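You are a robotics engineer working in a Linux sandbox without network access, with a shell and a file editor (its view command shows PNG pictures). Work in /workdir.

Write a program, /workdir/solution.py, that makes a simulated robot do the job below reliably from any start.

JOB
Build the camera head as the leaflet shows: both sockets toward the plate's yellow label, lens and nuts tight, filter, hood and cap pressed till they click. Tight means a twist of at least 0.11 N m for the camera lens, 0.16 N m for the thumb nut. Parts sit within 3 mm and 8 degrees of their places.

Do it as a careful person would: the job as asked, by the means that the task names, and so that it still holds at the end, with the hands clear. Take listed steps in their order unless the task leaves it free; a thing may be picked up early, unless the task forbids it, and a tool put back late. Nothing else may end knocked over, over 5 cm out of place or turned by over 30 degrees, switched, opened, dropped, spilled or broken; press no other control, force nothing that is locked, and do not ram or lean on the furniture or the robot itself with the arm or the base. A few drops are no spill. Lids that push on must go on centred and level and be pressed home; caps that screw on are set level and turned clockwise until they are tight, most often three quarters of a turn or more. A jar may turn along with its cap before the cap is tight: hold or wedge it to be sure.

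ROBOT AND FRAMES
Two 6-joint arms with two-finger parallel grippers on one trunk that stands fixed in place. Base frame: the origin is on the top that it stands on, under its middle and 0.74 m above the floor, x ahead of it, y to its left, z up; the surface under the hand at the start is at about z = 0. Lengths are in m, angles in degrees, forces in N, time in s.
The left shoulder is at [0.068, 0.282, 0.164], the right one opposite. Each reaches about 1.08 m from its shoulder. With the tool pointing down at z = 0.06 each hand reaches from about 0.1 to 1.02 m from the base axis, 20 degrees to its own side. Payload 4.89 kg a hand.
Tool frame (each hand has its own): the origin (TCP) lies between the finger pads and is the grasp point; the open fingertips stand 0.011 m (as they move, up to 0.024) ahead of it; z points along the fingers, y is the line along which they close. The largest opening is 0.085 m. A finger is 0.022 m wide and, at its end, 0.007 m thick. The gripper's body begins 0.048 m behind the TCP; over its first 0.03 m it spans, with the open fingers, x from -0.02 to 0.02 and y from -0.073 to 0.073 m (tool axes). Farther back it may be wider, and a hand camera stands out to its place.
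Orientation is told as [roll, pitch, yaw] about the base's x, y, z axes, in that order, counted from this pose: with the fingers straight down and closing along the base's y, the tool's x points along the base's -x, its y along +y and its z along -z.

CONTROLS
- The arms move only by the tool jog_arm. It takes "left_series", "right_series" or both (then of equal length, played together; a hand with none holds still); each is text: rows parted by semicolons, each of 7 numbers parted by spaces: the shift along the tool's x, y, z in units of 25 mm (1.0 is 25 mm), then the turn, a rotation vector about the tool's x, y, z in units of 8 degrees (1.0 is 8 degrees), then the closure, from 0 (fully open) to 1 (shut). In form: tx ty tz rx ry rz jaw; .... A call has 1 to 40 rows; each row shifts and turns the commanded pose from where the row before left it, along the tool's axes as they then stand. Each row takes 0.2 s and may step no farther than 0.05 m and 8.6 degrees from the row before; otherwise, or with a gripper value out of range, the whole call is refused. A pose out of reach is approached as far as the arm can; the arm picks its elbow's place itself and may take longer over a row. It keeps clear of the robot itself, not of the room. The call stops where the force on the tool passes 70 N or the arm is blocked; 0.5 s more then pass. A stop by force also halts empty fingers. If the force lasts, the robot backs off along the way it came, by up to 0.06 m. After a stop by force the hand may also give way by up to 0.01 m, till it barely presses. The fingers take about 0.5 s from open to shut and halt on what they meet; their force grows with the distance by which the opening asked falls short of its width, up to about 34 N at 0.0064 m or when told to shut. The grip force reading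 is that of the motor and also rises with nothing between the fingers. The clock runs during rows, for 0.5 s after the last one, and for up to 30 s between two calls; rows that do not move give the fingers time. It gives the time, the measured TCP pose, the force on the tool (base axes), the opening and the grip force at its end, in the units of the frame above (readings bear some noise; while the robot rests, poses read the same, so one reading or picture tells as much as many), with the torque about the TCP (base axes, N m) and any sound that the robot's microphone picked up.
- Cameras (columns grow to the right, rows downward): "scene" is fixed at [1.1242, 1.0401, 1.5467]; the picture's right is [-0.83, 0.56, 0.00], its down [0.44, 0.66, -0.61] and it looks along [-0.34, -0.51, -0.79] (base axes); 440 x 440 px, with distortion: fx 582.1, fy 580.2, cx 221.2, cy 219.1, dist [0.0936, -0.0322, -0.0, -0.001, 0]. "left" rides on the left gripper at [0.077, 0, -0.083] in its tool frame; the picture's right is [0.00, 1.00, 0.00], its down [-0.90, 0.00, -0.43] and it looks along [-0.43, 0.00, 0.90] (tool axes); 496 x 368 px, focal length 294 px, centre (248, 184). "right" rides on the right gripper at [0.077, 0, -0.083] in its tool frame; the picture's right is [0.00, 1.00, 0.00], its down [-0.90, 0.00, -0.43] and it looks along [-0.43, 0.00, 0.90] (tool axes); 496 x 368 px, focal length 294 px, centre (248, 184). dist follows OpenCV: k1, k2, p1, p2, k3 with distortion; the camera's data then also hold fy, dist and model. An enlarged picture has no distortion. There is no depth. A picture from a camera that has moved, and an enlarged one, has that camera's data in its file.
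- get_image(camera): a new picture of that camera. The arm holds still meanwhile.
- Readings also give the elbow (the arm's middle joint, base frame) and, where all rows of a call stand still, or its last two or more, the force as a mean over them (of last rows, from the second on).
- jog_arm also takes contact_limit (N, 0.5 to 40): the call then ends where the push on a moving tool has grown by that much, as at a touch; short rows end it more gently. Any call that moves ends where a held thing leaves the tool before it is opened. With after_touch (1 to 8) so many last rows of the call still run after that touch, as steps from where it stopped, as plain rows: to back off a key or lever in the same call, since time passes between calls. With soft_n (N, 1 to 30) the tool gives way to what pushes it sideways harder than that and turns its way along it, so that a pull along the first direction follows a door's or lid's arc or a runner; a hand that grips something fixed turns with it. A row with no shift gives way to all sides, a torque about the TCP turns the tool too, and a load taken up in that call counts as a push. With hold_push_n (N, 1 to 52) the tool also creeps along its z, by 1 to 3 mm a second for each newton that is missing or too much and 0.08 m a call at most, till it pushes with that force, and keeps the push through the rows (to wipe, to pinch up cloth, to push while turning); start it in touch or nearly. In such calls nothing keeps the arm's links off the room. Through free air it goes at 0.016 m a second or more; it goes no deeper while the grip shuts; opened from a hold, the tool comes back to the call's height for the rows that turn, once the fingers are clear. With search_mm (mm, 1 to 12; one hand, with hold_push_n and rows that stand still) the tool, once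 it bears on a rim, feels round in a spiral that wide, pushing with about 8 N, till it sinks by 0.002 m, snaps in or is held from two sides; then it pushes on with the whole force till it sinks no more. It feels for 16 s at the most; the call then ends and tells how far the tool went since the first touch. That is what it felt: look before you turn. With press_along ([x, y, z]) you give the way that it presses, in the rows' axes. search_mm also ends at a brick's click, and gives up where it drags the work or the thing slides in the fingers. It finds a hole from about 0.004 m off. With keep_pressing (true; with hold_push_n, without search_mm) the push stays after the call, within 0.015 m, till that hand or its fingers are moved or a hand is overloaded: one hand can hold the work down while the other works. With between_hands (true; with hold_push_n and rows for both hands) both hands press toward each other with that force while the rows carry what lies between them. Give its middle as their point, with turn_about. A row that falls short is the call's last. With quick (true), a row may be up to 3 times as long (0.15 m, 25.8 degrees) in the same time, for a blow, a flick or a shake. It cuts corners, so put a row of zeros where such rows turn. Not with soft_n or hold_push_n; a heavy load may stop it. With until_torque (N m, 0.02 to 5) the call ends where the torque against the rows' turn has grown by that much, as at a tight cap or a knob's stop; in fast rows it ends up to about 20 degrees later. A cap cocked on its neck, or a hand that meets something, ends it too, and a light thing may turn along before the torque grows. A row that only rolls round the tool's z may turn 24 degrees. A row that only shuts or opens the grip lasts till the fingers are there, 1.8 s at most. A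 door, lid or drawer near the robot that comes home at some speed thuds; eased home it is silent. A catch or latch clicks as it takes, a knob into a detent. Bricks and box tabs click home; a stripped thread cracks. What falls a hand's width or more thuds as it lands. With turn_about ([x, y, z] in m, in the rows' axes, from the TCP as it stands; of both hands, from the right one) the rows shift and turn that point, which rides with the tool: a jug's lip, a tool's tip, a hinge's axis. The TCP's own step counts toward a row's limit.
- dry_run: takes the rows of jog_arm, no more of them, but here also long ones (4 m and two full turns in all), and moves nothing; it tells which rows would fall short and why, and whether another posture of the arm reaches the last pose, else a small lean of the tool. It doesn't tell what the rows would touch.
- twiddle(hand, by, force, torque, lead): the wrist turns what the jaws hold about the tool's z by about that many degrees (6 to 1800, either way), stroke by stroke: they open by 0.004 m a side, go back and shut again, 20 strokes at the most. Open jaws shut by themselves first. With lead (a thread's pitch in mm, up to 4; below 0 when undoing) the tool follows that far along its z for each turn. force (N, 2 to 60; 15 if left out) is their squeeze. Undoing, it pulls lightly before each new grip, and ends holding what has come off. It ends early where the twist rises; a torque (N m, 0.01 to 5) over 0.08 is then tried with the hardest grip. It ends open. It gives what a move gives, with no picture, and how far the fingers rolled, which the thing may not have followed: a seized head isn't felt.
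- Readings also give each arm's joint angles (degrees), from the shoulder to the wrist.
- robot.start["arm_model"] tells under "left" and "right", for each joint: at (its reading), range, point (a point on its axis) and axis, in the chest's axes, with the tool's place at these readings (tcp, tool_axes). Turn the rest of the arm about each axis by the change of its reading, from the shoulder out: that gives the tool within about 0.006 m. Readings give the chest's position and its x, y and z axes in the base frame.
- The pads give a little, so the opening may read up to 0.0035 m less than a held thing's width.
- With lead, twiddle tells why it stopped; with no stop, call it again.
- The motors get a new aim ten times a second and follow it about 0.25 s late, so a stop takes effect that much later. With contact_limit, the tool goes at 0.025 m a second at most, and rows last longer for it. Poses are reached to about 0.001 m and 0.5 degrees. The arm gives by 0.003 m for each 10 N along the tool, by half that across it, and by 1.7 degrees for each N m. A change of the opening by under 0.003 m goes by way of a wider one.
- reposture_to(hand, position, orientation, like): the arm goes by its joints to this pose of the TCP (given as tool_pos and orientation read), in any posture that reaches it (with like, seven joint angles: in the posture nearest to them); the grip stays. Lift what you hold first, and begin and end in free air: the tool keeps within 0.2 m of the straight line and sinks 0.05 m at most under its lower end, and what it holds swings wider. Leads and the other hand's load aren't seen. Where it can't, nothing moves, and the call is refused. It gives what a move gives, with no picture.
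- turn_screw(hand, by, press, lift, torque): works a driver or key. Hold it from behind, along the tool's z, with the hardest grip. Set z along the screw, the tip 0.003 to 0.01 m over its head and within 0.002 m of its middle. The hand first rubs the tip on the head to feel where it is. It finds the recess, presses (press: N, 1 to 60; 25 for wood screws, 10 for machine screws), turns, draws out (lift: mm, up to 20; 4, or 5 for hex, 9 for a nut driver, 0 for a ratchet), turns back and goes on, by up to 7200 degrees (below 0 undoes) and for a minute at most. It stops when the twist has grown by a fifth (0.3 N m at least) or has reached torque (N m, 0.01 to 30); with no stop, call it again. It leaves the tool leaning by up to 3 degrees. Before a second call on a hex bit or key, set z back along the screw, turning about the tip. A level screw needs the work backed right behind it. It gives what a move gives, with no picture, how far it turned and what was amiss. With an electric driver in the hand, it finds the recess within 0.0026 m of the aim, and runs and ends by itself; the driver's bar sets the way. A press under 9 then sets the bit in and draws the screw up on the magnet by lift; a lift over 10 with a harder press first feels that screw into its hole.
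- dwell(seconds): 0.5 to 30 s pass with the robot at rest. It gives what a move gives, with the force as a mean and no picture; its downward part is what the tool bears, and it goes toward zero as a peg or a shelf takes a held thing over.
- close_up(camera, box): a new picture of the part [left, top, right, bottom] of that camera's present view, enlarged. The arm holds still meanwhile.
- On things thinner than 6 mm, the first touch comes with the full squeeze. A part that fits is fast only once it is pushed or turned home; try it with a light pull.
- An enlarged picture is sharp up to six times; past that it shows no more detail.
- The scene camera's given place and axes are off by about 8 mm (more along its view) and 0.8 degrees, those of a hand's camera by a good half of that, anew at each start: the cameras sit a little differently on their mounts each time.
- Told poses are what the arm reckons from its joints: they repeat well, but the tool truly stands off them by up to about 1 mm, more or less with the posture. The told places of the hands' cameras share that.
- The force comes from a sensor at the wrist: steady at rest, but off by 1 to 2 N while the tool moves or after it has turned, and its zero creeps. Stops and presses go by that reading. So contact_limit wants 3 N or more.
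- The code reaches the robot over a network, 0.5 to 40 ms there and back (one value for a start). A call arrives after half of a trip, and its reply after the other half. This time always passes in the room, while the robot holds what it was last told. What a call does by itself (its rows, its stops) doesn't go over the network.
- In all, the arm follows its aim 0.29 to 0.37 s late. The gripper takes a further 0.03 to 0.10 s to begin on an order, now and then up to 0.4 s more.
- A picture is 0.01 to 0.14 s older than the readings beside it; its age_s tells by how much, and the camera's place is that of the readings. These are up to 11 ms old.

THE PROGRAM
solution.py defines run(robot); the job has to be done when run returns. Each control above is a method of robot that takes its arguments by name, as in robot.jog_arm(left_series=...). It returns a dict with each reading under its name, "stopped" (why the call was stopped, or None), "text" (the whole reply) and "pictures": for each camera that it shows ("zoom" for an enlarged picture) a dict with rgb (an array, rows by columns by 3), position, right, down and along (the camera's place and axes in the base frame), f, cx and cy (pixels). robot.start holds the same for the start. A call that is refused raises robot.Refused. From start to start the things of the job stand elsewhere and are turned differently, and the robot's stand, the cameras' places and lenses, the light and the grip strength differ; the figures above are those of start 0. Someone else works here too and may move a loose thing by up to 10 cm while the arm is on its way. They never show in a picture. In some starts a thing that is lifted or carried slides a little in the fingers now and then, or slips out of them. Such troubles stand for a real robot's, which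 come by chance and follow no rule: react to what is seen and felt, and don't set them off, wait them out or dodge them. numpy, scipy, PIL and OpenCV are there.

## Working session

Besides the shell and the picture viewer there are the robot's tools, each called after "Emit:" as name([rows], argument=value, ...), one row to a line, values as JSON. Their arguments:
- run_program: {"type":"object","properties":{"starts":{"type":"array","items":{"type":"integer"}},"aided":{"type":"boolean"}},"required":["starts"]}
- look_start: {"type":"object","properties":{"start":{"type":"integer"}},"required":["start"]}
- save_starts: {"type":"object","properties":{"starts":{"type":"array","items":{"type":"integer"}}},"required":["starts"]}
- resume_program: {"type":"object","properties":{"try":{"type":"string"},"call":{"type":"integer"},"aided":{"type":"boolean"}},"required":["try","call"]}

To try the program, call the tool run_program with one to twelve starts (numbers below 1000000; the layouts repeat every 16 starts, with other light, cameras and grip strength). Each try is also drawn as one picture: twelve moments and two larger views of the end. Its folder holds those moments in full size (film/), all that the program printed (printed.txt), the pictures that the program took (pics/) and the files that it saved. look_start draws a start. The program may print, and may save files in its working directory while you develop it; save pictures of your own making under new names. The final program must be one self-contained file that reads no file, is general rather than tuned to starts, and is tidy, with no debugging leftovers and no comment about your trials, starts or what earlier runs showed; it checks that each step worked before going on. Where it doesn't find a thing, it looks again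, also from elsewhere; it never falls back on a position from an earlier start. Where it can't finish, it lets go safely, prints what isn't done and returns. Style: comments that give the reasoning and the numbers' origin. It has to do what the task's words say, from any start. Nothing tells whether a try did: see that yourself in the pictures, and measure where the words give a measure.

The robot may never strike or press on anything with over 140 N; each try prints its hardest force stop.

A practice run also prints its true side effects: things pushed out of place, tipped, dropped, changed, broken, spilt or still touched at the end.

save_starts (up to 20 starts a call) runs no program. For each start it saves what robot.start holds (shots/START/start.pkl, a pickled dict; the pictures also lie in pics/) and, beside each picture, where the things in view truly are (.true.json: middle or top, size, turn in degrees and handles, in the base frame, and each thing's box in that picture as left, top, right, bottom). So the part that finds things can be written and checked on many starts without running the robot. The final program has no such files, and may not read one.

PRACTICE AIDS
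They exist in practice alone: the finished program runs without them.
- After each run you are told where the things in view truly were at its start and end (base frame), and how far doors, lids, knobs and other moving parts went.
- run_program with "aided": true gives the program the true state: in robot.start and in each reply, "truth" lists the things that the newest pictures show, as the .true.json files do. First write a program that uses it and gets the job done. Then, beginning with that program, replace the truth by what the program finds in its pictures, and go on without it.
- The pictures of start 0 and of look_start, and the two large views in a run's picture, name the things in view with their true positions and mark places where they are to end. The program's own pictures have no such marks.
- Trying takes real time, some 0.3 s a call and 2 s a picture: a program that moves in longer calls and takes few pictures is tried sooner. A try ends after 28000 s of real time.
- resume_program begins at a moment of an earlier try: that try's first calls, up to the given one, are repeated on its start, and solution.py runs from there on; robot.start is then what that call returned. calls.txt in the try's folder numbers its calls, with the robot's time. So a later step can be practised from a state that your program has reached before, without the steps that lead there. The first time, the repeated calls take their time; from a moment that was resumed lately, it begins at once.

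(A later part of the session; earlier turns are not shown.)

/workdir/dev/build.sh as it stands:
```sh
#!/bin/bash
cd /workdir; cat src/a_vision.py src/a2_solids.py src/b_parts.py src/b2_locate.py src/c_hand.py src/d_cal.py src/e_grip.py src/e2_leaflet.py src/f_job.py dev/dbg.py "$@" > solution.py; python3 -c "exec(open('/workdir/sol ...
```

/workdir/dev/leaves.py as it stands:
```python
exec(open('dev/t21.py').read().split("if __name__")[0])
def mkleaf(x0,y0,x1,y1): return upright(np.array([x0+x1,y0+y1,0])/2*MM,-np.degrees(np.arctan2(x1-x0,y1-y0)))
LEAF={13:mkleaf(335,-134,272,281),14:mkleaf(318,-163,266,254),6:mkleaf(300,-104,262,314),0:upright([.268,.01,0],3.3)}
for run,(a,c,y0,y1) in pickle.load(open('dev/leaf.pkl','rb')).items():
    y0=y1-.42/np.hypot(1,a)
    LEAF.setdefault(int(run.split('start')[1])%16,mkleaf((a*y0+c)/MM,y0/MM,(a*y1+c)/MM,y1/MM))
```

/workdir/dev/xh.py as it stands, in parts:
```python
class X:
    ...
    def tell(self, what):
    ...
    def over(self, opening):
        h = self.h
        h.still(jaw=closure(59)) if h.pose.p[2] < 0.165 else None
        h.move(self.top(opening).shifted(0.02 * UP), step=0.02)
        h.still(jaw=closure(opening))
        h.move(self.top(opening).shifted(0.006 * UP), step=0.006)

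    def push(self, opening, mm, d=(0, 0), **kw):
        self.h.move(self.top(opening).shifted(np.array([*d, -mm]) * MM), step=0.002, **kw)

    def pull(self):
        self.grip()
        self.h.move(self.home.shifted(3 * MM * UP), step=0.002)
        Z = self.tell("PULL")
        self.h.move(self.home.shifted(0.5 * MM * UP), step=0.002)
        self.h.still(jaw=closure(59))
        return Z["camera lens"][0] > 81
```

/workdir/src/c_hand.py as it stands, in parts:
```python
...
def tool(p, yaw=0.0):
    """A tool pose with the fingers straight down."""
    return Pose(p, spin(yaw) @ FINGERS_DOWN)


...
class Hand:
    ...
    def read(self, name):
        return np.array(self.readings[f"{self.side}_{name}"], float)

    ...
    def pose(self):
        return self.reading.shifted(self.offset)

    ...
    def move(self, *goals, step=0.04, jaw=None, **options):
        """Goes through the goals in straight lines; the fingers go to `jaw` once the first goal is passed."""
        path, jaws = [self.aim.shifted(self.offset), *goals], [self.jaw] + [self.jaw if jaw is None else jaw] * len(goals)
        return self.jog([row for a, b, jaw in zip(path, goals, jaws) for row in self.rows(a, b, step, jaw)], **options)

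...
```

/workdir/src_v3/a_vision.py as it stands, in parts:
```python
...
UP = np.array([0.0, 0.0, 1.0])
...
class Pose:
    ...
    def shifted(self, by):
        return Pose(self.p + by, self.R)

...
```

Emit:
run_program(starts=[507,508,509,510])

```text
start 507: the program ran to its end; ended at 1106 s after 380 calls; force stops 0; side effects: none; picture: runs/043_start507/film.png
truly, at the start (base frame, m): head plate middle [0.481, 0.109, 0.065], turned 65.0 degrees; inspection camera middle [0.478, -0.081, 0.024], turned 109.0 degrees; line laser middle [0.586, 0.244, 0.023], turned 97.0 degrees; line laser middle [0.652, 0.245, 0.023], turned 93.0 degrees; spacer tube middle [0.4, -0.225, 0.05], turned 90.0 degrees; spacer tube middle [0.4, -0.17, 0.05], turned 90.0 degrees; spacer tube middle [0.4, -0.115, 0.05], turned 90.0 degrees; ring light middle [0.416, 0.309, 0.009], turned 95.0 degrees; diffuser ring middle [0.483, 0.48, 0.005], turned 93.0 degrees; camera lens middle [0.508, -0.151, 0.023], turned 86.0 degrees; lens filter middle [0.488, -0.213, 0.008], turned 124.0 degrees; lens hood middle [0.637, -0.231, 0.016], turned 84.0 degrees; lens cap middle [0.594, -0.143, 0.006], turned 73.0 degrees; thumb nut middle [0.554, 0.292, 0.007], turned 109.0 degrees; thumb nut middle [0.615, 0.294, 0.007], turned 109.0 degrees; thumb nut middle [0.648, 0.416, 0.007], turned 107.0 degrees
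truly, at the end (base frame, m): head plate middle [0.48, 0.109, 0.065], turned 57.0 degrees; inspection camera middle [0.486, 0.105, 0.038], turned 57.0 degrees; line laser middle [0.484, 0.172, 0.037], turned 103.0 degrees; line laser middle [0.424, 0.081, 0.037], turned 40.0 degrees; spacer tube middle [0.427, 0.144, 0.055], turned 166.0 degrees; spacer tube middle [0.536, 0.137, 0.055], turned 111.0 degrees; spacer tube middle [0.476, 0.046, 0.055], turned 102.0 degrees; ring light middle [0.481, 0.109, 0.106], turned 57.0 degrees; diffuser ring middle [0.472, 0.115, 0.119], turned 57.0 degrees; camera lens middle [0.48, 0.109, 0.081], turned -132.0 degrees; lens filter middle [0.48, 0.109, 0.106], turned 154.0 degrees; lens hood middle [0.48, 0.109, 0.126], turned 106.0 degrees; lens cap middle [0.48, 0.109, 0.141], turned 60.0 degrees; thumb nut middle [0.427, 0.144, 0.131], turned 16.0 degrees; thumb nut middle [0.536, 0.138, 0.131], turned 61.0 degrees; thumb nut middle [0.476, 0.046, 0.131], turned 42.0 degrees
Step 14: the fingers met something over the hood.
The camera head is built.

start 508: the program ran to its end; ended at 1338 s after 526 calls; force stops 0; side effects: none; picture: runs/043_start508/film.png
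truly, at the start (base frame, m): head plate middle [0.474, 0.071, 0.065], turned 92.0 degrees; inspection camera middle [0.505, -0.072, 0.024], turned 131.0 degrees; line laser middle [0.626, 0.149, 0.023], turned 83.0 degrees; line laser middle [0.648, 0.27, 0.023], turned 72.0 degrees; spacer tube middle [0.4, -0.225, 0.05], turned 90.0 degrees; spacer tube middle [0.4, -0.17, 0.05], turned 90.0 degrees; spacer tube middle [0.4, -0.115, 0.05], turned 90.0 degrees; ring light middle [0.487, 0.272, 0.009], turned 110.0 degrees; diffuser ring middle [0.455, 0.473, 0.005], turned 91.0 degrees; camera lens middle [0.491, -0.166, 0.023], turned 78.0 degrees; lens filter middle [0.506, -0.258, 0.008], turned 73.0 degrees; lens hood middle [0.582, -0.183, 0.016], turned 81.0 degrees; lens cap middle [0.655, -0.083, 0.006], turned 93.0 degrees; thumb nut middle [0.61, 0.369, 0.007], turned 112.0 degrees; thumb nut middle [0.594, 0.425, 0.007], turned 80.0 degrees; thumb nut middle [0.659, 0.414, 0.007], turned 84.0 degrees
truly, at the end (base frame, m): head plate middle [0.475, 0.07, 0.065], turned 79.0 degrees; inspection camera middle [0.482, 0.069, 0.038], turned 79.0 degrees; line laser middle [0.454, 0.129, 0.037], turned 62.0 degrees; line laser middle [0.433, 0.022, 0.037], turned -159.0 degrees; spacer tube middle [0.413, 0.082, 0.055], turned 159.0 degrees; spacer tube middle [0.495, 0.011, 0.055], turned 104.0 degrees; spacer tube middle [0.516, 0.118, 0.055], turned 104.0 degrees; ring light middle [0.476, 0.07, 0.106], turned 79.0 degrees; diffuser ring middle [0.466, 0.072, 0.119], turned 79.0 degrees; camera lens middle [0.475, 0.07, 0.081], turned -159.0 degrees; lens filter middle [0.475, 0.07, 0.106], turned 109.0 degrees; lens hood middle [0.475, 0.07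, 0.126], turned 100.0 degrees; lens cap middle [0.475, 0.07, 0.141], turned 142.0 degrees; thumb nut middle [0.516, 0.118, 0.131], turned 48.0 degrees; thumb nut middle [0.413, 0.082, 0.131], turned -14.0 degrees; thumb nut middle [0.495, 0.01, 0.131], turned -10.0 degrees
Step 4: the laser does not go onto its seat.
Step 4: the laser does not go onto its seat.
Step 9: the ring light slipped out of the fingers.
The camera head is built.

start 509: the program ran to its end; ended at 1325 s after 462 calls; force stops 0; side effects: none; picture: runs/043_start509/film.png
truly, at the start (base frame, m): head plate middle [0.446, 0.104, 0.065], turned 83.0 degrees; inspection camera middle [0.602, 0.018, 0.024], turned 134.0 degrees; line laser middle [0.658, 0.142, 0.023], turned 94.0 degrees; line laser middle [0.597, 0.235, 0.023], turned 111.0 degrees; spacer tube middle [0.4, -0.225, 0.05], turned 90.0 degrees; spacer tube middle [0.4, -0.17, 0.05], turned 90.0 degrees; spacer tube middle [0.4, -0.115, 0.05], turned 90.0 degrees; ring light middle [0.461, 0.3, 0.009], turned 90.0 degrees; diffuser ring middle [0.383, 0.449, 0.005], turned 87.0 degrees; camera lens middle [0.456, -0.069, 0.023], turned 122.0 degrees; lens filter middle [0.497, -0.209, 0.008], turned 128.0 degrees; lens hood middle [0.605, -0.178, 0.016], turned 115.0 degrees; lens cap middle [0.561, -0.084, 0.006], turned 72.0 degrees; thumb nut middle [0.576, 0.286, 0.007], turned 118.0 degrees; thumb nut middle [0.649, 0.394, 0.007], turned 83.0 degrees; thumb nut middle [0.497, 0.541, 0.007], turned 80.0 degrees
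truly, at the end (base frame, m): head plate middle [0.445, 0.104, 0.065], turned 78.0 degrees; inspection camera middle [0.452, 0.102, 0.038], turned 78.0 degrees; line laser middle [0.426, 0.164, 0.037], turned 113.0 degrees; line laser middle [0.403, 0.057, 0.037], turned 59.0 degrees; spacer tube middle [0.465, 0.044, 0.055], turned 114.0 degrees; spacer tube middle [0.383, 0.116, 0.055], turned 159.0 degrees; spacer tube middle [0.487, 0.151, 0.055], turned 108.0 degrees; ring light middle [0.446, 0.103, 0.106], turned 78.0 degrees; diffuser ring middle [0.452, 0.11, 0.119], turned -42.0 degrees; camera lens middle [0.445, 0.103, 0.081], turned -112.0 degrees; lens filter middle [0.445, 0.103, 0.106], turned 160.0 degrees; lens hood middle [0.445, 0.103, 0.126], turned 143.0 degrees; lens cap middle [0.445, 0.103, 0.141], turned 60.0 degrees; thumb nut middle [0.487, 0.151, 0.131], turned 56.0 degrees; thumb nut middle [0.384, 0.117, 0.131], turned 136.0 degrees; thumb nut middle [0.465, 0.044, 0.131], turned 164.0 degrees
The camera head is built.

start 510: the program ran to its end; ended at 1193 s after 409 calls; force stops 0; side effects: none; picture: runs/043_start510/film.png
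truly, at the start (base frame, m): head plate middle [0.512, 0.097, 0.065], turned 81.0 degrees; inspection camera middle [0.484, -0.042, 0.024], turned 99.0 degrees; line laser middle [0.57, 0.227, 0.023], turned 114.0 degrees; line laser middle [0.516, 0.238, 0.023], turned 60.0 degrees; spacer tube middle [0.4, -0.225, 0.05], turned 90.0 degrees; spacer tube middle [0.4, -0.17, 0.05], turned 90.0 degrees; spacer tube middle [0.4, -0.115, 0.05], turned 90.0 degrees; ring light middle [0.413, 0.318, 0.009], turned 91.0 degrees; diffuser ring middle [0.41, 0.508, 0.005], turned 108.0 degrees; camera lens middle [0.493, -0.128, 0.023], turned 101.0 degrees; lens filter middle [0.477, -0.227, 0.008], turned 91.0 degrees; lens hood middle [0.632, -0.233, 0.016], turned 115.0 degrees; lens cap middle [0.604, -0.127, 0.006], turned 71.0 degrees; thumb nut middle [0.539, 0.4, 0.007], turned 60.0 degrees; thumb nut middle [0.65, 0.322, 0.007], turned 93.0 degrees; thumb nut middle [0.587, 0.35, 0.007], turned 91.0 degrees
truly, at the end (base frame, m): head plate middle [0.51, 0.098, 0.065], turned 76.0 degrees; inspection camera middle [0.517, 0.096, 0.038], turned 77.0 degrees; line laser middle [0.467, 0.052, 0.037], turned 71.0 degrees; line laser middle [0.493, 0.158, 0.037], turned 76.0 degrees; spacer tube middle [0.45, 0.113, 0.055], turned 167.0 degrees; spacer tube middle [0.528, 0.037, 0.055], turned 106.0 degrees; spacer tube middle [0.554, 0.144, 0.055], turned 101.0 degrees; ring light middle [0.51, 0.098, 0.106], turned 76.0 degrees; diffuser ring middle [0.516, 0.105, 0.119], turned -44.0 degrees; camera lens middle [0.51, 0.098, 0.081], turned 114.0 degrees; lens filter middle [0.51, 0.098, 0.106], turned 122.0 degrees; lens hood middle [0.51, 0.098, 0.126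], turned 146.0 degrees; lens cap middle [0.51, 0.098, 0.141], turned 57.0 degrees; thumb nut middle [0.449, 0.113, 0.131], turned -13.0 degrees; thumb nut middle [0.528, 0.037, 0.131], turned 22.0 degrees; thumb nut middle [0.554, 0.144, 0.131], turned 31.0 degrees
Step 2: the lens did not come between the fingers.
The camera head is built.
```

```bash
cd /workdir; for r in runs/043_*; do echo == $r; grep -E "heard|\] press |SETBACK" $r/log.txt | cut -c1-150; done; grep "\] plate" runs/043_start508/log.txt | cut -c1-80 | head -14
```

```text
== runs/043_start507
    (108 270.8) r jog{'contact_limit': 5.0} p=[481.2, 108.4, 123.8] o=[0.4, -0.4, 72.8] F=[-0.5, -1.6, 0.6] w=38.9 heard: snap | stopped in row 7 (rig
[329 1017.7] SETBACK the fingers met something over the hood
    (352 1068.6) r jog{'contact_limit': 5.0} p=[479.7, 108.6, 151.3] o=[-0.2, -0.1, 31.3] F=[0.1, 0.2, -2.5] w=41.6 heard: snap | stopped in row 6 (ri
[374 1097.0] press 6 [0.35, -0.19, 0.55] False
    (375 1098.3) r jog p=[480.1, 108.4, 173.4] o=[-0.2, -0.1, 26.9] F=[0.3, -0.4, -0.5] w=23.7 heard: snap 
== runs/043_start508
    (111 268.1) r jog{'contact_limit': 5.0} p=[474.3, 71.3, 125.5] o=[-0.8, -1.2, 96.4] F=[0.4, 0.3, 0.1] w=38.1 heard: snap | stopped in row 7 (right
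[168 328.4] SETBACK the laser does not go onto its seat
[235 436.1] SETBACK the laser does not go onto its seat
[370 692.5] SETBACK the ring light slipped out of the fingers
    (503 1308.3) r jog{'contact_limit': 5.0} p=[474.5, 69.7, 149.6] o=[-0.1, -0.3, 78.9] F=[0.1, 0.2, 0.9] w=42.3 heard: snap | stopped in row 6 (righ
    (521 1330.1) r jog p=[474.7, 69.6, 156.8] o=[0.0, -0.1, 108.7] F=[0.2, 0.2, 0.1] w=59.6 heard: snap 
== runs/043_start509
    (116 275.9) r jog{'contact_limit': 5.0} p=[446.3, 106.0, 123.2] o=[-0.2, 0.0, 84.7] F=[0.7, -0.5, 3.0] w=38.1 heard: snap 
    (439 1295.3) r jog{'contact_limit': 5.0} p=[445.6, 104.1, 149.7] o=[0.2, -0.3, 78.3] F=[0.0, -0.1, 2.7] w=42.8 heard: snap 
    (457 1317.0) r jog p=[445.3, 104.0, 156.4] o=[-0.1, 0.1, 48.6] F=[0.2, 0.0, -0.4] w=58.8 heard: snap 
== runs/043_start510
[82 128.8] SETBACK the lens did not come between the fingers
    (128 316.7) r jog{'contact_limit': 5.0} p=[511.7, 96.0, 123.9] o=[0.2, 0.2, 82.0] F=[-0.3, -0.3, 0.7] w=37.9 heard: snap | stopped in row 6 (right
    (386 1161.9) r jog{'contact_limit': 5.0} p=[509.7, 96.7, 150.3] o=[-0.1, 0.2, 81.4] F=[1.1, -0.2, 1.0] w=42.7 heard: snap 
    (404 1184.6) r jog p=[509.3, 97.3, 156.6] o=[0.1, -0.1, 46.3] F=[0.4, 0.2, -0.2] w=59.3 heard: snap 
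[58 92.6] plate <[473.7, 70.8, 0.0] r[-0.0, 0.0, 1.8]> 0.86
[75 117.7] plate <[473.6, 70.7, -0.0] r[-0.0, -0.0, 1.8]> 0.87
[98 249.2] plate <[474.3, 70.6, 0.0] r[0.0, 0.0, 1.4]> 0.53
[115 272.2] plate <[473.9, 70.7, 0.0] r[0.0, 0.0, -0.1]> 0.56
[119 281.7] plate <[474.6, 71.5, 0.0] r[-0.0, 0.0, -2.5]> 0.55
[186 384.4] plate <[474.8, 71.9, 0.0] r[-0.0, 0.0, -5.8]> 0.61
[259 511.8] plate <[474.9, 71.7, 0.0] r[-0.0, 0.0, -11.0]> 0.90
[278 545.9] plate <[474.5, 71.9, 0.0] r[-0.0, 0.0, -11.1]> 0.88
[298 575.9] plate <[474.4, 71.8, 0.0] r[-0.0, 0.0, -11.0]> 0.88
[302 585.4] plate <[474.0, 70.6, -0.0] r[-0.0, -0.0, -11.2]> 0.90
[320 614.0] plate <[473.8, 70.6, -0.0] r[-0.0, -0.0, -11.1]> 0.87
[339 644.2] plate <[474.1, 70.5, -0.0] r[-0.0, 0.0, -11.1]> 0.83
[358 672.0] plate <[474.0, 70.1, 0.0] r[0.0, -0.0, -11.4]> 0.84
[362 681.4] plate <[474.6, 71.5, 0.0] r[-0.0, 0.0, -11.4]> 0.89
```

View /workdir/runs/043_start508/film.png

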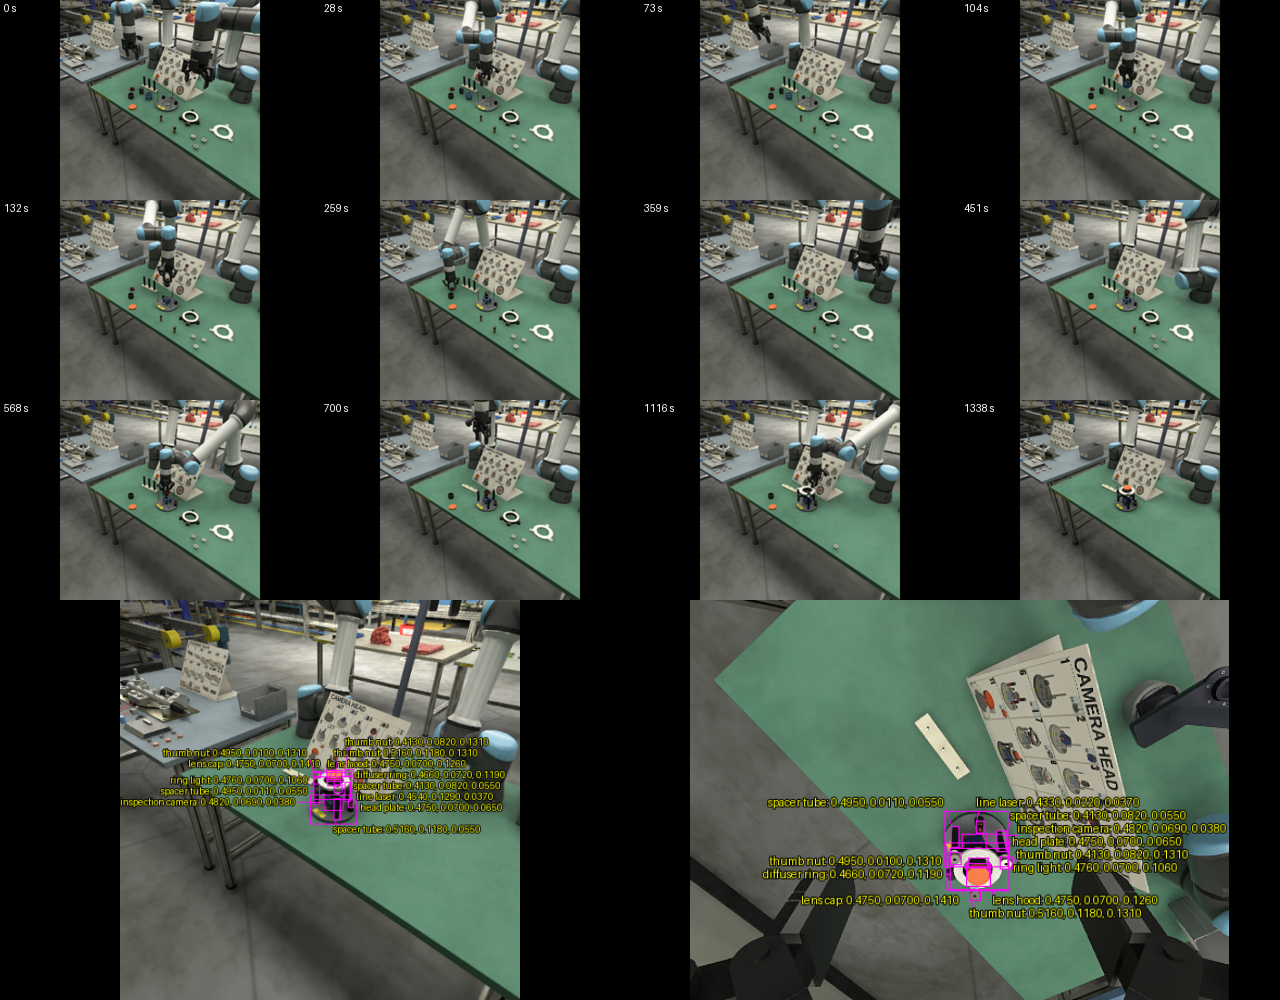

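```bash
cd /workdir && sed -n '/insert lens/,/insert laser/p' runs/043_start508/log.txt | cut -c1-230 | tail -32; sed -n '/insert laser/,/insert spacer/p' runs/043_start508/log.txt | grep -E "^\[" | grep -v "hold\|sight\|gripped\|fetch" | cut -c1-75 | awk '{printf "%s; ", $0} END{print ""}' | sed 's/r\[[-0-9., ]*0\.0, /r[/g' | cut -c1-2200
cat > dev/x19.py <<'EOF'


def run(robot):
    x = X(robot, (0.4453, 0.1040)); h = x.h
    x.xy = h.pose.p * [1, 1, 0]
    x.home = tool(x.xy + h.pose.p[2] * UP, x.yaw)
    x.tell("start")
    x.pull()
    x.tell("after")
    x.over(24)
    for mm in (-1, 0, 2, 3, 4, 5, 6, 8):
        x.push(24, mm)
        x.tell(f"push {mm}")
    x.over(24)
    x.tell("off")
    x.pull()
    h.move(x.home.shifted(0.04 * UP), step=0.01)
EOF
python3 - <<'EOF'
s=open('/workdir/dev/xh.py').read()
if 'Hand.call = _call2' not in s:
    s+='''

_call1 = Hand.call
def _call2(self, control, **arguments):
    r = _call1(self, control, **arguments)
    self.heard += "".join(l for l in r["text"].splitlines() if l.startswith("heard"))
    return r
Hand.call = _call2
Hand.heard = ""
'''
    open('/workdir/dev/xh.py','w').write(s)
EOF
dev/build.sh dev/xh.py dev/x19.py; sed -n 455,460p runs/043_start509/calls.txt | cut -c1-150
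```

```text
[99 249.2] sitting lens [-0.04, 0.4, -0.37] 0.00 0.83
[99 249.2] fetch filter <[505.5, -258.2, -0.0] r[-0.0, -0.0, 0.0]> yaw 60.00 merit -0.00 clear 30.62
    (100 253.6) r jog p=[505.7, -257.7, 84.3] o=[0.1, 0.1, 60.0] F=[0.2, -0.2, -0.9] w=46.8  
[101 253.6] sight <[506.5, -257.4, -0.0] r[-0.0, -0.0, 0.0]> 0.92
    (102 254.8) r jog p=[506.4, -257.1, 51.0] o=[0.1, 0.1, 60.0] F=[0.0, -0.3, -0.5] w=46.8  
    (103 256.8) r jog{'contact_limit': 5.0} p=[506.4, -257.1, 25.6] o=[0.0, 0.1, 60.0] F=[0.2, 0.1, -0.4] w=46.8  
    (104 258.6) r jog p=[506.3, -257.1, 25.7] o=[0.0, 0.1, 60.0] F=[-0.1, -0.2, -0.3] w=38.1  
[105 258.6] gripped <[507.1, -257.5, -0.1] r[-0.0, -0.0, 0.0]> 0.93
[105 258.6] insert filter <[474.3, 70.6, 98.0] r[0.0, 0.0, 36.4]> yaw 96.40 merit -0.01 clear 12.13
    (106 263.3) r jog p=[472.4, 70.2, 176.4] o=[-0.3, 0.2, 96.4] F=[-0.2, 0.1, -0.5] w=38.1  
[107 263.3] watch <[473.6, 71.6, 0.0] r[-0.0, -0.0, 0.7]> 0.44
    (108 264.4) r jog p=[472.4, 70.5, 146.2] o=[-0.3, 0.2, 96.4] F=[0.1, 0.4, -0.6] w=38.1  
[109 264.4] hold filter same 0.45 [0.38, 0.19, 0.67, -0.04, 0.1, 0.0] moved 0.63 [0.09, 0.28, 1.11, -0.67, 1.44, 0.0]
    (110 265.9) r jog p=[473.5, 70.0, 134.9] o=[-0.6, -1.3, 96.4] F=[-0.4, 0.1, -0.1] w=38.1  
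    (111 268.1) r jog{'contact_limit': 5.0} p=[474.3, 71.3, 125.5] o=[-0.8, -1.2, 96.4] F=[0.4, 0.3, 0.1] w=38.1 heard: snap | stopped in row 7 (right hand): the force on the tool changed by as much as was asked; the commanded pos
[111 268.1] lower 98.67
    (112 269.2) r jog p=[473.5, 70.2, 125.6] o=[-0.5, -1.6, 96.4] F=[0.2, 0.0, -0.2] w=46.8  
    (113 270.6) r jog p=[473.4, 70.2, 199.5] o=[-0.5, -1.6, 96.4] F=[0.2, -0.1, -0.7] w=46.8  
    (114 272.2) r jog p=[534.0, 72.8, 219.7] o=[-0.1, -0.1, 91.6] F=[0.1, 0.1, -0.4] w=84.8  
[115 272.2] plate <[473.9, 70.7, 0.0] r[0.0, 0.0, -0.1]> 0.56
[116 272.2] sitting filter [0.06, 0.65, 0.42] 0.00 0.92
    (117 277.2) r jog p=[300.2, -249.4, 600.1] o=[0.3, 0.2, 54.8] F=[0.4, 0.5, -0.7] w=84.8  
    (118 281.7) l jog p=[533.7, 69.4, 220.3] o=[0.2, 0.0, -90.0] F=[-2.7, -3.3, -0.9] w=85.1  
[119 281.7] plate <[474.6, 71.5, 0.0] r[-0.0, 0.0, -2.5]> 0.55
[119 281.7] fetch laser <[625.8, 148.6, -0.0] r[0.0, -0.0, 0.0]> yaw -80.00 merit -0.00 clear 50.37
    (120 284.4) l jog p=[625.8, 148.2, 115.1] o=[0.1, 0.0, -79.9] F=[-2.1, -3.2, -0.8] w=22.7  
[121 284.4] sight <[626.3, 150.1, 0.0] r[0.0, -0.0, -0.0]> 0.83
    (122 285.5) l jog p=[626.5, 150.2, 82.2] o=[0.1, 0.0, -79.9] F=[-2.3, -3.0, -1.2] w=22.7  
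    (123 287.7) l jog{'contact_limit': 5.0} p=[626.2, 149.8, 54.8] o=[0.1, 0.0, -79.9] F=[0.1, -0.3, 0.3] w=22.7  
    (124 289.0) l jog p=[626.2, 149.8, 54.9] o=[0.1, 0.0, -79.9] F=[-0.4, -0.4, 0.5] w=14.8  
[125 289.0] gripped <[627.5, 149.9, 0.0] r[0.0, 0.0, -0.0]> 0.66
[125 289.0] insert laser <[445.5, 127.4, 14.0] r[0.0, 0.0, 17.5]> yaw -62.40 merit -1.85 clear 8.71
[125 289.0] insert laser <[445.5, 127.4, 14.0] r[17.5]> yaw -62.4; [127 292.8] watch <[472.2, 68.1, -0.0] r[-11.0]> 0.77; [131 297.9] lower 31.83; [136 302.3] lower 31.98; [141 306.6] lower 32.02; [146 310.8] lower 32.11; [151 314.9] lower 32.05; [156 318.9] lower 32.29; [161 323.1] lower 32.27; [166 327.1] lower 32.19; [168 328.4] SETBACK the laser does not go onto its seat; [175 350.7] leaflet <[316.4, -52.4, 0.0] r[-10.8]> 0.75; [184 371.1] locate laser ((759.00 0.05 0.79) (746.29 0.04 0.79) (665.05 0.0; [184 371.1] examine laser [380.0, 649.26, 15.0] <[380.5, 649.4, 0.0] r[0.1,; [186 384.4] plate <[474.8, 71.9, 0.0] r[-5.8]> 0.61; [192 394.7] insert laser <[449.0, 129.4, 14.0] r[-45.8]> yaw -65.; [194 400.6] watch <[471.9, 68.4, -0.0] r[-11.0]> 0.79; [198 405.8] lower 31.98; [203 409.9] lower 32.06; [208 414.1] lower 32.16; [213 418.3] lower 32.28; [218 422.4] lower 32.19; [223 426.6] lower 32.30; [228 430.7] lower 32.15; [233 434.8] lower 32.16; [235 436.1] SETBACK the laser does not go onto its seat; [242 460.2] leaflet <[316.0, -53.5, 0.0] r[-10.8]> 0.52; [245 469.1] leaflet <[319.4, -47.8, 0.0] r[-10.3]> 0.56; [248 478.0] leaflet <[316.4, -54.9, 0.0] r[-10.9]> 0.75; [257 498.1] locate laser ((842.57 0.05 0.82) (727.13 0.20 0.82) (475.68 179; [257 498.1] examine laser [380.0, 649.74, 15.0] <[379.2, 650.2, 0.0] r[-0.0; [259 511.8] plate <[474.9, 71.7, 0.0] r[-11.0]> 0.90; [265 522.1] insert laser <[454.4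, 131.2, 14.0] r[139.0]> yaw 108.; [267 528.2] watch <[472.0, 68.2, -0.0] r[-11.1]> 0.80; [271 533.5] lower 29.66; [274 536.4] lowered 14.02; [278 545.9] plate <[474.5, 71.9, 0.0] r[-11.1]> 0.88; [279 545.9] sitting laser [0.1, -0.12, 0.16] -0.00 0.57; [285 553.9] insert laser <[433.1, 24.4, 14.0] r[128.9]> yaw 48.84; [287 559.8] watch <[472.1, 68.1, -0.0] r[-11.1]> 0.77; [291 565.2] lower 29.41; [294 568.0] lowered 13.64; [298 575.9] plate <[474.4, 71.8, 0.0] r[-11.0]> 0.88; [299 575.9] sitting laser [0.19, -0.17, -0.62] 0.00 0.56; [302 585.4] plate <[474.0, 70.6, -0.0] r[-11.2]> 0.90; [308 593.3] insert spacer <[515.5, 118.0, 14.0] r[13.8]> yaw 83.6; 
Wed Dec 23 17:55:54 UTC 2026
455 1314.0 s jog_arm
456 1316.0 s jog_arm
457 1317.0 s jog_arm
458 1318.2 s jog_arm
459 1320.1 s jog_arm
460 1320.1 s close_up
```

Emit:
resume_program(try="043_start509", call=457, aided=true)

```text
start 509: the program ran to its end; ended at 1348 s after 42 calls; force stops 0; side effects: none; picture: runs/044_start509/film.png
truly, at the start (base frame, m): head plate middle [0.446, 0.104, 0.065], turned 83.0 degrees; inspection camera middle [0.602, 0.018, 0.024], turned 134.0 degrees; line laser middle [0.658, 0.142, 0.023], turned 94.0 degrees; line laser middle [0.597, 0.235, 0.023], turned 111.0 degrees; spacer tube middle [0.4, -0.225, 0.05], turned 90.0 degrees; spacer tube middle [0.4, -0.17, 0.05], turned 90.0 degrees; spacer tube middle [0.4, -0.115, 0.05], turned 90.0 degrees; ring light middle [0.461, 0.3, 0.009], turned 90.0 degrees; diffuser ring middle [0.383, 0.449, 0.005], turned 87.0 degrees; camera lens middle [0.456, -0.069, 0.023], turned 122.0 degrees; lens filter middle [0.497, -0.209, 0.008], turned 128.0 degrees; lens hood middle [0.605, -0.178,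 0.016], turned 115.0 degrees; lens cap middle [0.561, -0.084, 0.006], turned 72.0 degrees; thumb nut middle [0.576, 0.286, 0.007], turned 118.0 degrees; thumb nut middle [0.649, 0.394, 0.007], turned 83.0 degrees; thumb nut middle [0.497, 0.541, 0.007], turned 80.0 degrees
truly, at the end (base frame, m): head plate middle [0.445, 0.104, 0.065], turned 78.0 degrees; inspection camera middle [0.452, 0.102, 0.038], turned 78.0 degrees; line laser middle [0.426, 0.164, 0.037], turned 113.0 degrees; line laser middle [0.403, 0.057, 0.037], turned 59.0 degrees; spacer tube middle [0.465, 0.044, 0.055], turned 114.0 degrees; spacer tube middle [0.383, 0.116, 0.055], turned 159.0 degrees; spacer tube middle [0.487, 0.151, 0.055], turned 108.0 degrees; ring light middle [0.446, 0.103, 0.106], turned 78.0 degrees; diffuser ring middle [0.452, 0.11, 0.119], turned -42.0 degrees; camera lens middle [0.445, 0.104, 0.081], turned -112.0 degrees; lens filter middle [0.445, 0.104, 0.106], turned 160.0 degrees; lens hood middle [0.445, 0.104, 0.126], turned 143.0 degrees; lens cap middle [0.445, 0.104, 0.141], turned 60.0 degrees; thumb nut middle [0.487, 0.151, 0.131], turned 56.0 degrees; thumb nut middle [0.384, 0.117, 0.131], turned 136.0 degrees; thumb nut middle [0.465, 0.044, 0.131], turned 164.0 degrees
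start   157.1 -0.4 81/0 106/0 126/0 141/0
PULL   159.6 -3.3 83/0 109/0 128/0 143/0
after   157.2 -0.7 81/0 106/0 126/0 141/0
push -1   171.2 -0.1 81/0 106/0 126/0 141/0
push 0   171.0 2.2 81/0 106/0 126/0 141/0
push 2   170.9 6.2 81/0 106/0 126/0 141/0
push 3   170.8 8.6 81/0 106/0 126/0 141/0
push 4   170.7 10.7 81/0 106/0 126/0 141/0
push 5   170.7 13.3 81/0 106/0 126/0 141/0
push 6   170.7 15.2 81/0 106/0 126/0 141/0
push 8   170.6 19.2 81/0 106/0 126/0 141/0
off   175.4 0.0 81/0 106/0 126/0 141/0
PULL   158.4 -3.0 82/0 107/0 127/0 142/0
```

```bash
cd /workdir && sed -n 60,330p src/a_vision.py; cat dev/t27.py | head -40
```

```text
        return np.degrees(np.arccos(np.clip(self.R[2, 2], -1, 1)))


def upright(p, yaw=0.0):
    return Pose(p, spin(yaw))


# ---------------------------------------------------------------- pictures

# Colour differences that an edge shows from its inner to its outer side.
BRIGHT = np.array([1, 1, 1]) / 3
DARK = -BRIGHT
YELLOW = np.array([0.5, 0.5, -1.0])
RED = np.array([1.0, -0.5, -0.5])
BLUE = np.array([-0.3, -0.7, 1.0])
OFF_MAT = np.array([1.0, -1.3, 0.3])      # blind to grey, so shadows and glints count little
ANY = np.zeros(3)
MAT_COLOUR = np.array([88.0, 138.0, 110.0])   # the mat under neutral light; pictures are balanced to it


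def ramp(value, low, high):
    return np.clip((value - low) / (high - low), 0, 1)


def mat_balance(rgb):
    """Gains that give the green mat its usual colour, or None where little of it shows."""
    pixels = rgb[::3, ::3].reshape(-1, 3).astype(float)
    r, g, b = pixels.T
    green = (g > 1.2 * r) & (g > b) & (g > 40)
    return MAT_COLOUR / np.median(pixels[green], axis=0) if green.mean() > 0.15 else None


class View:
    """One picture with its camera. `mount` is the camera's true pose in its told frame."""

    def __init__(self, picture, gains, mount=Pose()):
        self.raw, self.image = picture["rgb"].astype(np.float32), (picture["rgb"] * gains).astype(np.float32)
        u, _, vt = np.linalg.svd(np.column_stack([picture[k] for k in ("right", "down", "along")]))
        self.told = Pose(picture["position"], u @ vt)
        self.camera = self.told @ mount
        self.f = picture["f"]
        self.centre = np.array([picture["cx"], picture["cy"]]) - 0.5   # told from the picture's corner
        self.hidden = np.zeros(self.image.shape[:2], bool)      # pixels that belong to known things
        self._classes = None

    def pixels(self, points, camera=None):
        camera = camera or self.camera
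        d = (points - camera.p) @ camera.R
        return self.centre + self.f * d[..., :2] / np.maximum(d[..., 2:], 1e-3)

    def inside(self, uv, margin=3):
        height, width = self.image.shape[:2]
        within = (uv > margin).all(-1) & (uv < [width - 1 - margin, height - 1 - margin]).all(-1)
        u, v = (uv * within[..., None]).astype(int).T
        return within & ~self.hidden[v, u].T

    def classes(self, name):
        """How well each pixel fits a colour class, 0 to 1; a leading '-' asks for the opposite."""
        if self._classes is None:
            # In bright light a coloured face clips in its main channel; that is made good by a quarter.
            clipped = ramp(self.raw, 240, 255) * ramp(-self.raw.min(2, keepdims=True), -215, -185)
            r, g, b = cv2.split(cv2.GaussianBlur(self.image * (1 + clipped / 4), (0, 0), 0.6))
            light = (r + g + b) / 3
            green = (g - r) / (g + r + 20)        # 0.2 on the mat, 0 on grey things
            blue = ramp((b - g) / (b + g + 20), 0.06, 0.15)
            warm = ramp(-green, 0.08, 0.2)
            yellow = ramp((np.minimum(r, g) - b) / (light + 20), 0.2, 0.4) * (1 - warm)
            mat = ramp(green, 0.07, 0.14) * (1 - blue)
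            grey = (1 - mat) * (1 - warm) * (1 - blue) * (1 - yellow)
            black = ramp(-light, -115, -90) * (1 - warm) * (1 - ramp(green, 0.1, 0.18))
            self._classes = {
                "mat": mat, "blue": blue, "red": warm, "grey": grey, "metal": (1 - mat) * (1 - blue),
                "yellow": yellow * ramp(light, 90, 120),
                "brass": ramp((g - b) / (g + b + 20), 0.17, 0.27) * ramp(green, -0.25, -0.18),
                "dark": ramp(-light, -105, -80), "light": light / 255,
                "navy": np.maximum(blue, ramp((b - r) / (b + r + 20), 0.2, 0.3)),       # blue that mirrors the mat
                "black": black,
                "soot": np.maximum(black, ramp(-light, -60, -45)),      # black sides mirror the mat a little
                "pale": grey * ramp(light, 45, 75),
                "white": (1 - mat) * (1 - warm) * (1 - blue) * ramp(light, 125, 160),
            }
        return 1 - self._classes[name[1:]] if name[0] == "-" else self._classes[name]

    def sample(self, name, points):
        """The class's value at points of the room; 0 where they lie outside the picture."""
        uv = self.pixels(points).astype(np.float32).reshape(-1, points.shape[-2], 2)
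        values = cv2.remap(self.classes(name), uv[..., 0], uv[..., 1], cv2.INTER_LINEAR)
        return values.reshape(points.shape[:-1])


def search(view, zones, centre, half, cell):
    """Places near `centre` where an upright part shows its rings of colour: [(score, point)], best first.

    Each zone (z, inner radius, outer radius, class; mm) is read in the level plane at its own
    height, which undoes the perspective. The score is the geometric mean over the zones.
    """
    rim = int(max(zone[2] for zone in zones) * MM / cell) + 1
    nx, ny = (np.broadcast_to(half, 2) / cell).astype(int) + rim
    gx, gy = np.meshgrid(np.arange(-nx, nx + 1) * cell, np.arange(-ny, ny + 1) * cell, indexing="ij")
    radius = np.hypot(*np.mgrid[-rim:rim + 1, -rim:rim + 1]) * cell / MM
    score = 1.0
    for z, inner, outer, name in zones:
        plane = np.dstack([gx, gy, np.full_like(gx, z * MM)]) + centre
        ring = ((radius >= inner) & (radius <= outer)).astype(np.float32)
        mean = cv2.filter2D(view.sample(name, plane), -1, ring / ring.sum(), borderType=cv2.BORDER_CONSTANT)
        score = score * np.maximum(mean, 0)
    score = score[rim:-rim, rim:-rim] ** (1 / len(zones))
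    gx, gy = gx[rim:-rim, rim:-rim], gy[rim:-rim, rim:-rim]
    found = []
    while len(found) < 20 and score.max() > 0.3:
        i = np.unravel_index(score.argmax(), score.shape)
        found.append((float(score[i]), centre + [gx[i], gy[i], 0]))
        score[np.hypot(gx - gx[i], gy - gy[i]) < rim * cell] = 0
    return found


def search_yaw(view, marks, place, period=360):
    """The turn of an upright part at which its marks (x, y, z, radius, class; mm) show best."""
    yaws = np.arange(-period / 2, period / 2, 1.0)
    turns = np.array([spin(a) for a in yaws])
    pattern = np.array([[0, 0, 0]] + [r * heading(a) for r in (0.5, 1) for a in range(0, 360, 45)])
    score = 0
    for x, y, z, radius, name in marks:
        points = ([x, y, z] + radius * pattern) * MM
        score = score + view.sample(name, np.einsum("aij,nj->ani", turns, points) + place).mean(1)
    return yaws[gaussian_filter1d(score, 1.5, mode="wrap").argmax()]


# ---------------------------------------------------------------- fitting outlines
# An outline is an array of edge points: place (3), tangent (3; the inner side lies to its left),
# the normal of the face that must look at the camera (3), and the colour difference (3).
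NEAR, FAR = 1, -1


def edge_points(places, tangents, faces, colour):
    n = len(places)
    return np.hstack([places * MM] + [np.broadcast_to(a, (n, 3)) for a in (tangents, faces, colour)])


def circle(radius, z, colour, half=0, at=(0, 0), n=48):
    """A level circle (mm); `half` keeps only the side NEAR to the camera or FAR from it."""
    out = np.array([heading(a) for a in (np.arange(n) + 0.5) * 360 / n])
    return edge_points(radius * out + [at[0], at[1], z], np.cross(UP, out), half * out if half else UP, colour)


def line(a, b, colour, n, face=UP):
    a, b = np.array(a, float), np.array(b, float)
    return edge_points(a + (b - a) * np.linspace(0.12, 0.88, n)[:, None], (b - a) / np.linalg.norm(b - a),
                       face, colour)


def rectangle(x0, x1, y0, y1, z, colour, pitch=3.5):
    corners = np.array([[x0, y0, z], [x1, y0, z], [x1, y1, z], [x0, y1, z], [x0, y0, z]], float)
    return np.vstack([line(a, b, colour, max(2, int(np.linalg.norm(b - a) / pitch)))
                      for a, b in zip(corners, corners[1:])])


def flanks(radius, z0, z1, colour, eye, at=(0, 0), n=16):
    """The two contour lines of an upright cylinder (mm) as seen from `eye` (m, in the part's frame)."""
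    dx, dy = eye[:2] / MM - at
    if np.hypot(dx, dy) < 2 * radius:
        return np.zeros((0, 12))
    toward, apart = np.degrees(np.arctan2(dy, dx)), np.degrees(np.arccos(radius / np.hypot(dx, dy)))
    lines = []
    for sign, ends in ((1, (z0, z1)), (-1, (z1, z0))):
        foot = radius * heading(toward + sign * apart) + [at[0], at[1], 0]
        lines.append(line(foot + UP * ends[0], foot + UP * ends[1], colour, n, heading(toward)))
    return np.vstack(lines)


def find_edges(view, camera, pose, outline, reach):
    """Looks across each outline point, `reach` pixels either way, for the edge that belongs to it."""
    places = pose(outline[:, :3])
    uv = view.pixels(places, camera)
    along = view.pixels(places + 0.1 * MM * outline[:, 3:6] @ pose.R.T, camera) - uv
    along /= np.linalg.norm(along, axis=1, keepdims=True) + 1e-12
    inward = np.column_stack([along[:, 1], -along[:, 0]])
    steps = np.arange(-reach - 2, reach + 2.01, 0.5)
    profile = 0
    for k in (-1, 0, 1):
        at = (uv[:, None] + steps[:, None] * inward[:, None] + k * along[:, None]).astype(np.float32)
        profile = profile + cv2.remap(view.image, at[..., 0], at[..., 1], cv2.INTER_LINEAR,
                                      borderMode=cv2.BORDER_REPLICATE) / 3
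    slope = 2 * gaussian_filter1d(profile, 1.4, axis=1, order=1)
    colour = outline[:, 9:]
    rise = np.where(colour.any(1)[:, None], (slope * colour[:, None]).sum(2), np.linalg.norm(slope, axis=2) / 2)
    peak = np.zeros(rise.shape, bool)
    peak[:, 4:-4] = (rise[:, 4:-4] >= rise[:, 5:-3]) & (rise[:, 4:-4] > rise[:, 3:-5])
    best = np.clip((rise * peak * np.exp(-0.5 * (steps / (0.8 * reach)) ** 2)).argmax(1), 1, len(steps) - 2)
    rows = np.arange(len(best))
    a, b, c = rise[rows, best - 1], rise[rows, best], rise[rows, best + 1]
    offset = steps[best] + 0.5 * np.clip(0.5 * (a - c) / (a - 2 * b + c - 1e-9), -1, 1)
    expected = view.inside(uv) & (((camera.p - places) * (outline[:, 6:9] @ pose.R.T)).sum(1) > 0)
    # 2.5 grey levels a pixel stands clear of the grain once three profiles are averaged.
    return uv + offset[:, None] * inward, inward, expected, expected & peak[rows, best] & (b > 2.5)


def edge_hits(view, pose, outline):
    """For each outline point that should show: whether an edge lies within 0.6 mm or a pixel of it."""
    close = max(1.0, 0.6 * MM * view.f / np.linalg.norm(pose.p - view.camera.p))
    uv, _, shown, ok = find_edges(view, view.camera, pose, outline, 2 * close)
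    return (ok & (np.linalg.norm(uv - view.pixels(pose(outline[:, :3])), axis=1) < close))[shown]


def fit_edges(views, outline, unpack, spread, reaches):
    """Robust Gauss-Newton fit of an outline to the edges in some views.

    unpack(x, view) gives the part's pose and the camera's for the unknowns x; `spread` is how far
    each of them may be from zero. The search narrows through `reaches` (mm at the part).
    Returns x and the share of the expected points that lie on an edge.
    """
    spread = np.asarray(spread, float)
    x = np.zeros(len(spread))
    for reach in reaches:
        seen, expected = [], 0
        for view in views:
            pose, camera = unpack(x, view)
            points = outline(pose.inv()(camera.p))
            scale = view.f * MM / np.linalg.norm(pose(points[:, :3].mean(0)) - camera.p)
            pixels = max(2.0, reach * scale)
            uv, inward, shown, ok = find_edges(view, camera, pose, points, pixels)
            seen.append((view, points[ok, :3], uv[ok], inward[ok], max(0.4, pixels / 5), max(0.9, 0.25 * scale)))
            expected += shown.sum()

        def misses(y):
            out = []
            for view, places, uv, inward, _, _ in seen:
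                pose, camera = unpack(y, view)
                out.append(((view.pixels(pose(places), camera) - uv) * inward).sum(1))
            return np.concatenate(out)

        soft, close = (np.concatenate([np.full(len(s[1]), s[k]) for s in seen]) for k in (4, 5))
        for _ in range(4):
            r = misses(x)
            J = np.column_stack([(misses(x + 1e-6 * e) - r) / 1e-6 for e in np.eye(len(x))])
            # Neighbouring points share their errors, so each counts as good to twice `soft` only.
            w = 1 / (1 + (r / soft) ** 2) / (2 * soft) ** 2
            x = x - np.linalg.solve(J.T * w @ J + np.diag(spread ** -2), J.T * w @ r + x / spread ** 2)
    return x, (np.abs(misses(x)) < close).sum() / max(expected, 20)


def fit_pose(views, outline, guess, spread, reaches=(2.0, 1.0, 0.5, 0.4)):
    """The pose near `guess` that fits best; `spread` in mm and degrees along the base's axes."""
    spread = np.concatenate([np.multiply(spread[:3], MM), np.radians(spread[3:])])
    x, share = fit_edges(views, outline, lambda x, view: (guess.nudged(x), view.camera), spread, reaches)
    return guess.nudged(x), share


def scan(view, outline, poses, blur):
    """How well an outline lies on edges, 0 to 1, at each of many like poses; `blur` (mm) suits their spacing."""
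    middle = poses[len(poses) // 2]
    points = outline(middle.inv()(view.camera.p))
    points = points[((view.camera.p - middle(points[:, :3])) * (points[:, 6:9] @ middle.R.T)).sum(1) > 0]
    R, p = np.array([pose.R for pose in poses]), np.array([pose.p for pose in poses])
    places = points[:, :3] @ R.transpose(0, 2, 1) + p[:, None]
    uv = view.pixels(places)
    along = view.pixels(places + 0.1 * MM * points[:, 3:6] @ R.transpose(0, 2, 1)) - uv
    sigma = max(0.8, blur * MM * view.f / np.linalg.norm(middle.p - view.camera.p))
    inward = 1.5 * sigma * along[..., ::-1] * [1, -1] / (np.linalg.norm(along, axis=2, keepdims=True) + 1e-12)
    image = cv2.GaussianBlur(view.image, (0, 0), sigma)
    inner, outer = (cv2.remap(image, at.astype(np.float32), None, cv2.INTER_LINEAR, borderMode=cv2.BORDER_REPLICATE)
                    for at in (uv + inward, uv - inward))
    step, colour = inner - outer, points[:, 9:]
    rise = np.where(colour.any(1), np.maximum((step * colour).sum(2), 0), np.linalg.norm(step, axis=2) / 2)
    return (rise / (rise + 25) * view.inside(uv)).mean(1)
exec(open('dev/leaves.py').read())
from PIL import Image
def picsof(run):
    pics=sorted(f for f in glob.glob(run+'/pics/*.png') if not os.path.basename(f).startswith('000'))
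    pics.sort(key=lambda f:int(os.path.basename(f).split('_')[0]))
    idx=[int(c[0]) for c in (l.split() for l in open(run+'/calls.txt')) if c[-1] in('close_up','get_image')]
    return dict(zip(idx,pics))
if __name__=='__main__':
  ims=[]
  for run in ('runs/030_start411','runs/030_start414'):
    P=picsof(run);M=mounts(run);side=None;k=0
    for l in open(run+'/log.txt'):
        m=re.match(r' +\(\d+ \S+\) (\w)',l)
        if m: side={'l':'left','r':'right'}[m[1]]
        m=re.match(r'\[(\d+) (\S+)\] plate <(\[.*?\]) r(\[.*?\])>',l)
        if m and 270<float(m[2])<700:
            v=view(P[int(m[1])],M[side]);pl=mk(eval(m[3])+eval(m[4]));seat=pl@upright(UP*.098)
            poses=[seat.shifted(z*MM*UP) for z in span(-3,8,.5)];g=poses[scan(v,FILTER.outline,poses,.5).argmax()]
            po,sh=fit_pose([v],FILTER.outline,g,(1,1,2,3,3,.01),(1,.5,.4))
            print(run[-3:],m[2],side,((po.p-seat.p)/MM).round(1),round(po.tilt,1),round(sh,2))
            u,w=v.pixels(po.p).astype(int)
            if k<5 and sh>.3: ims.append(cv2.resize(np.clip(v.image,0,255).astype(np.uint8)[max(0,w-110):w+110,max(0,u-110):u+110],(250,250)));k+=1
  while len(ims)<10: ims.append(ims[-1]*0)
  Image.fromarray(np.vstack([np.hstack(ims[:5]),np.hstack(ims[5:])])).save('dev/m.png')
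```

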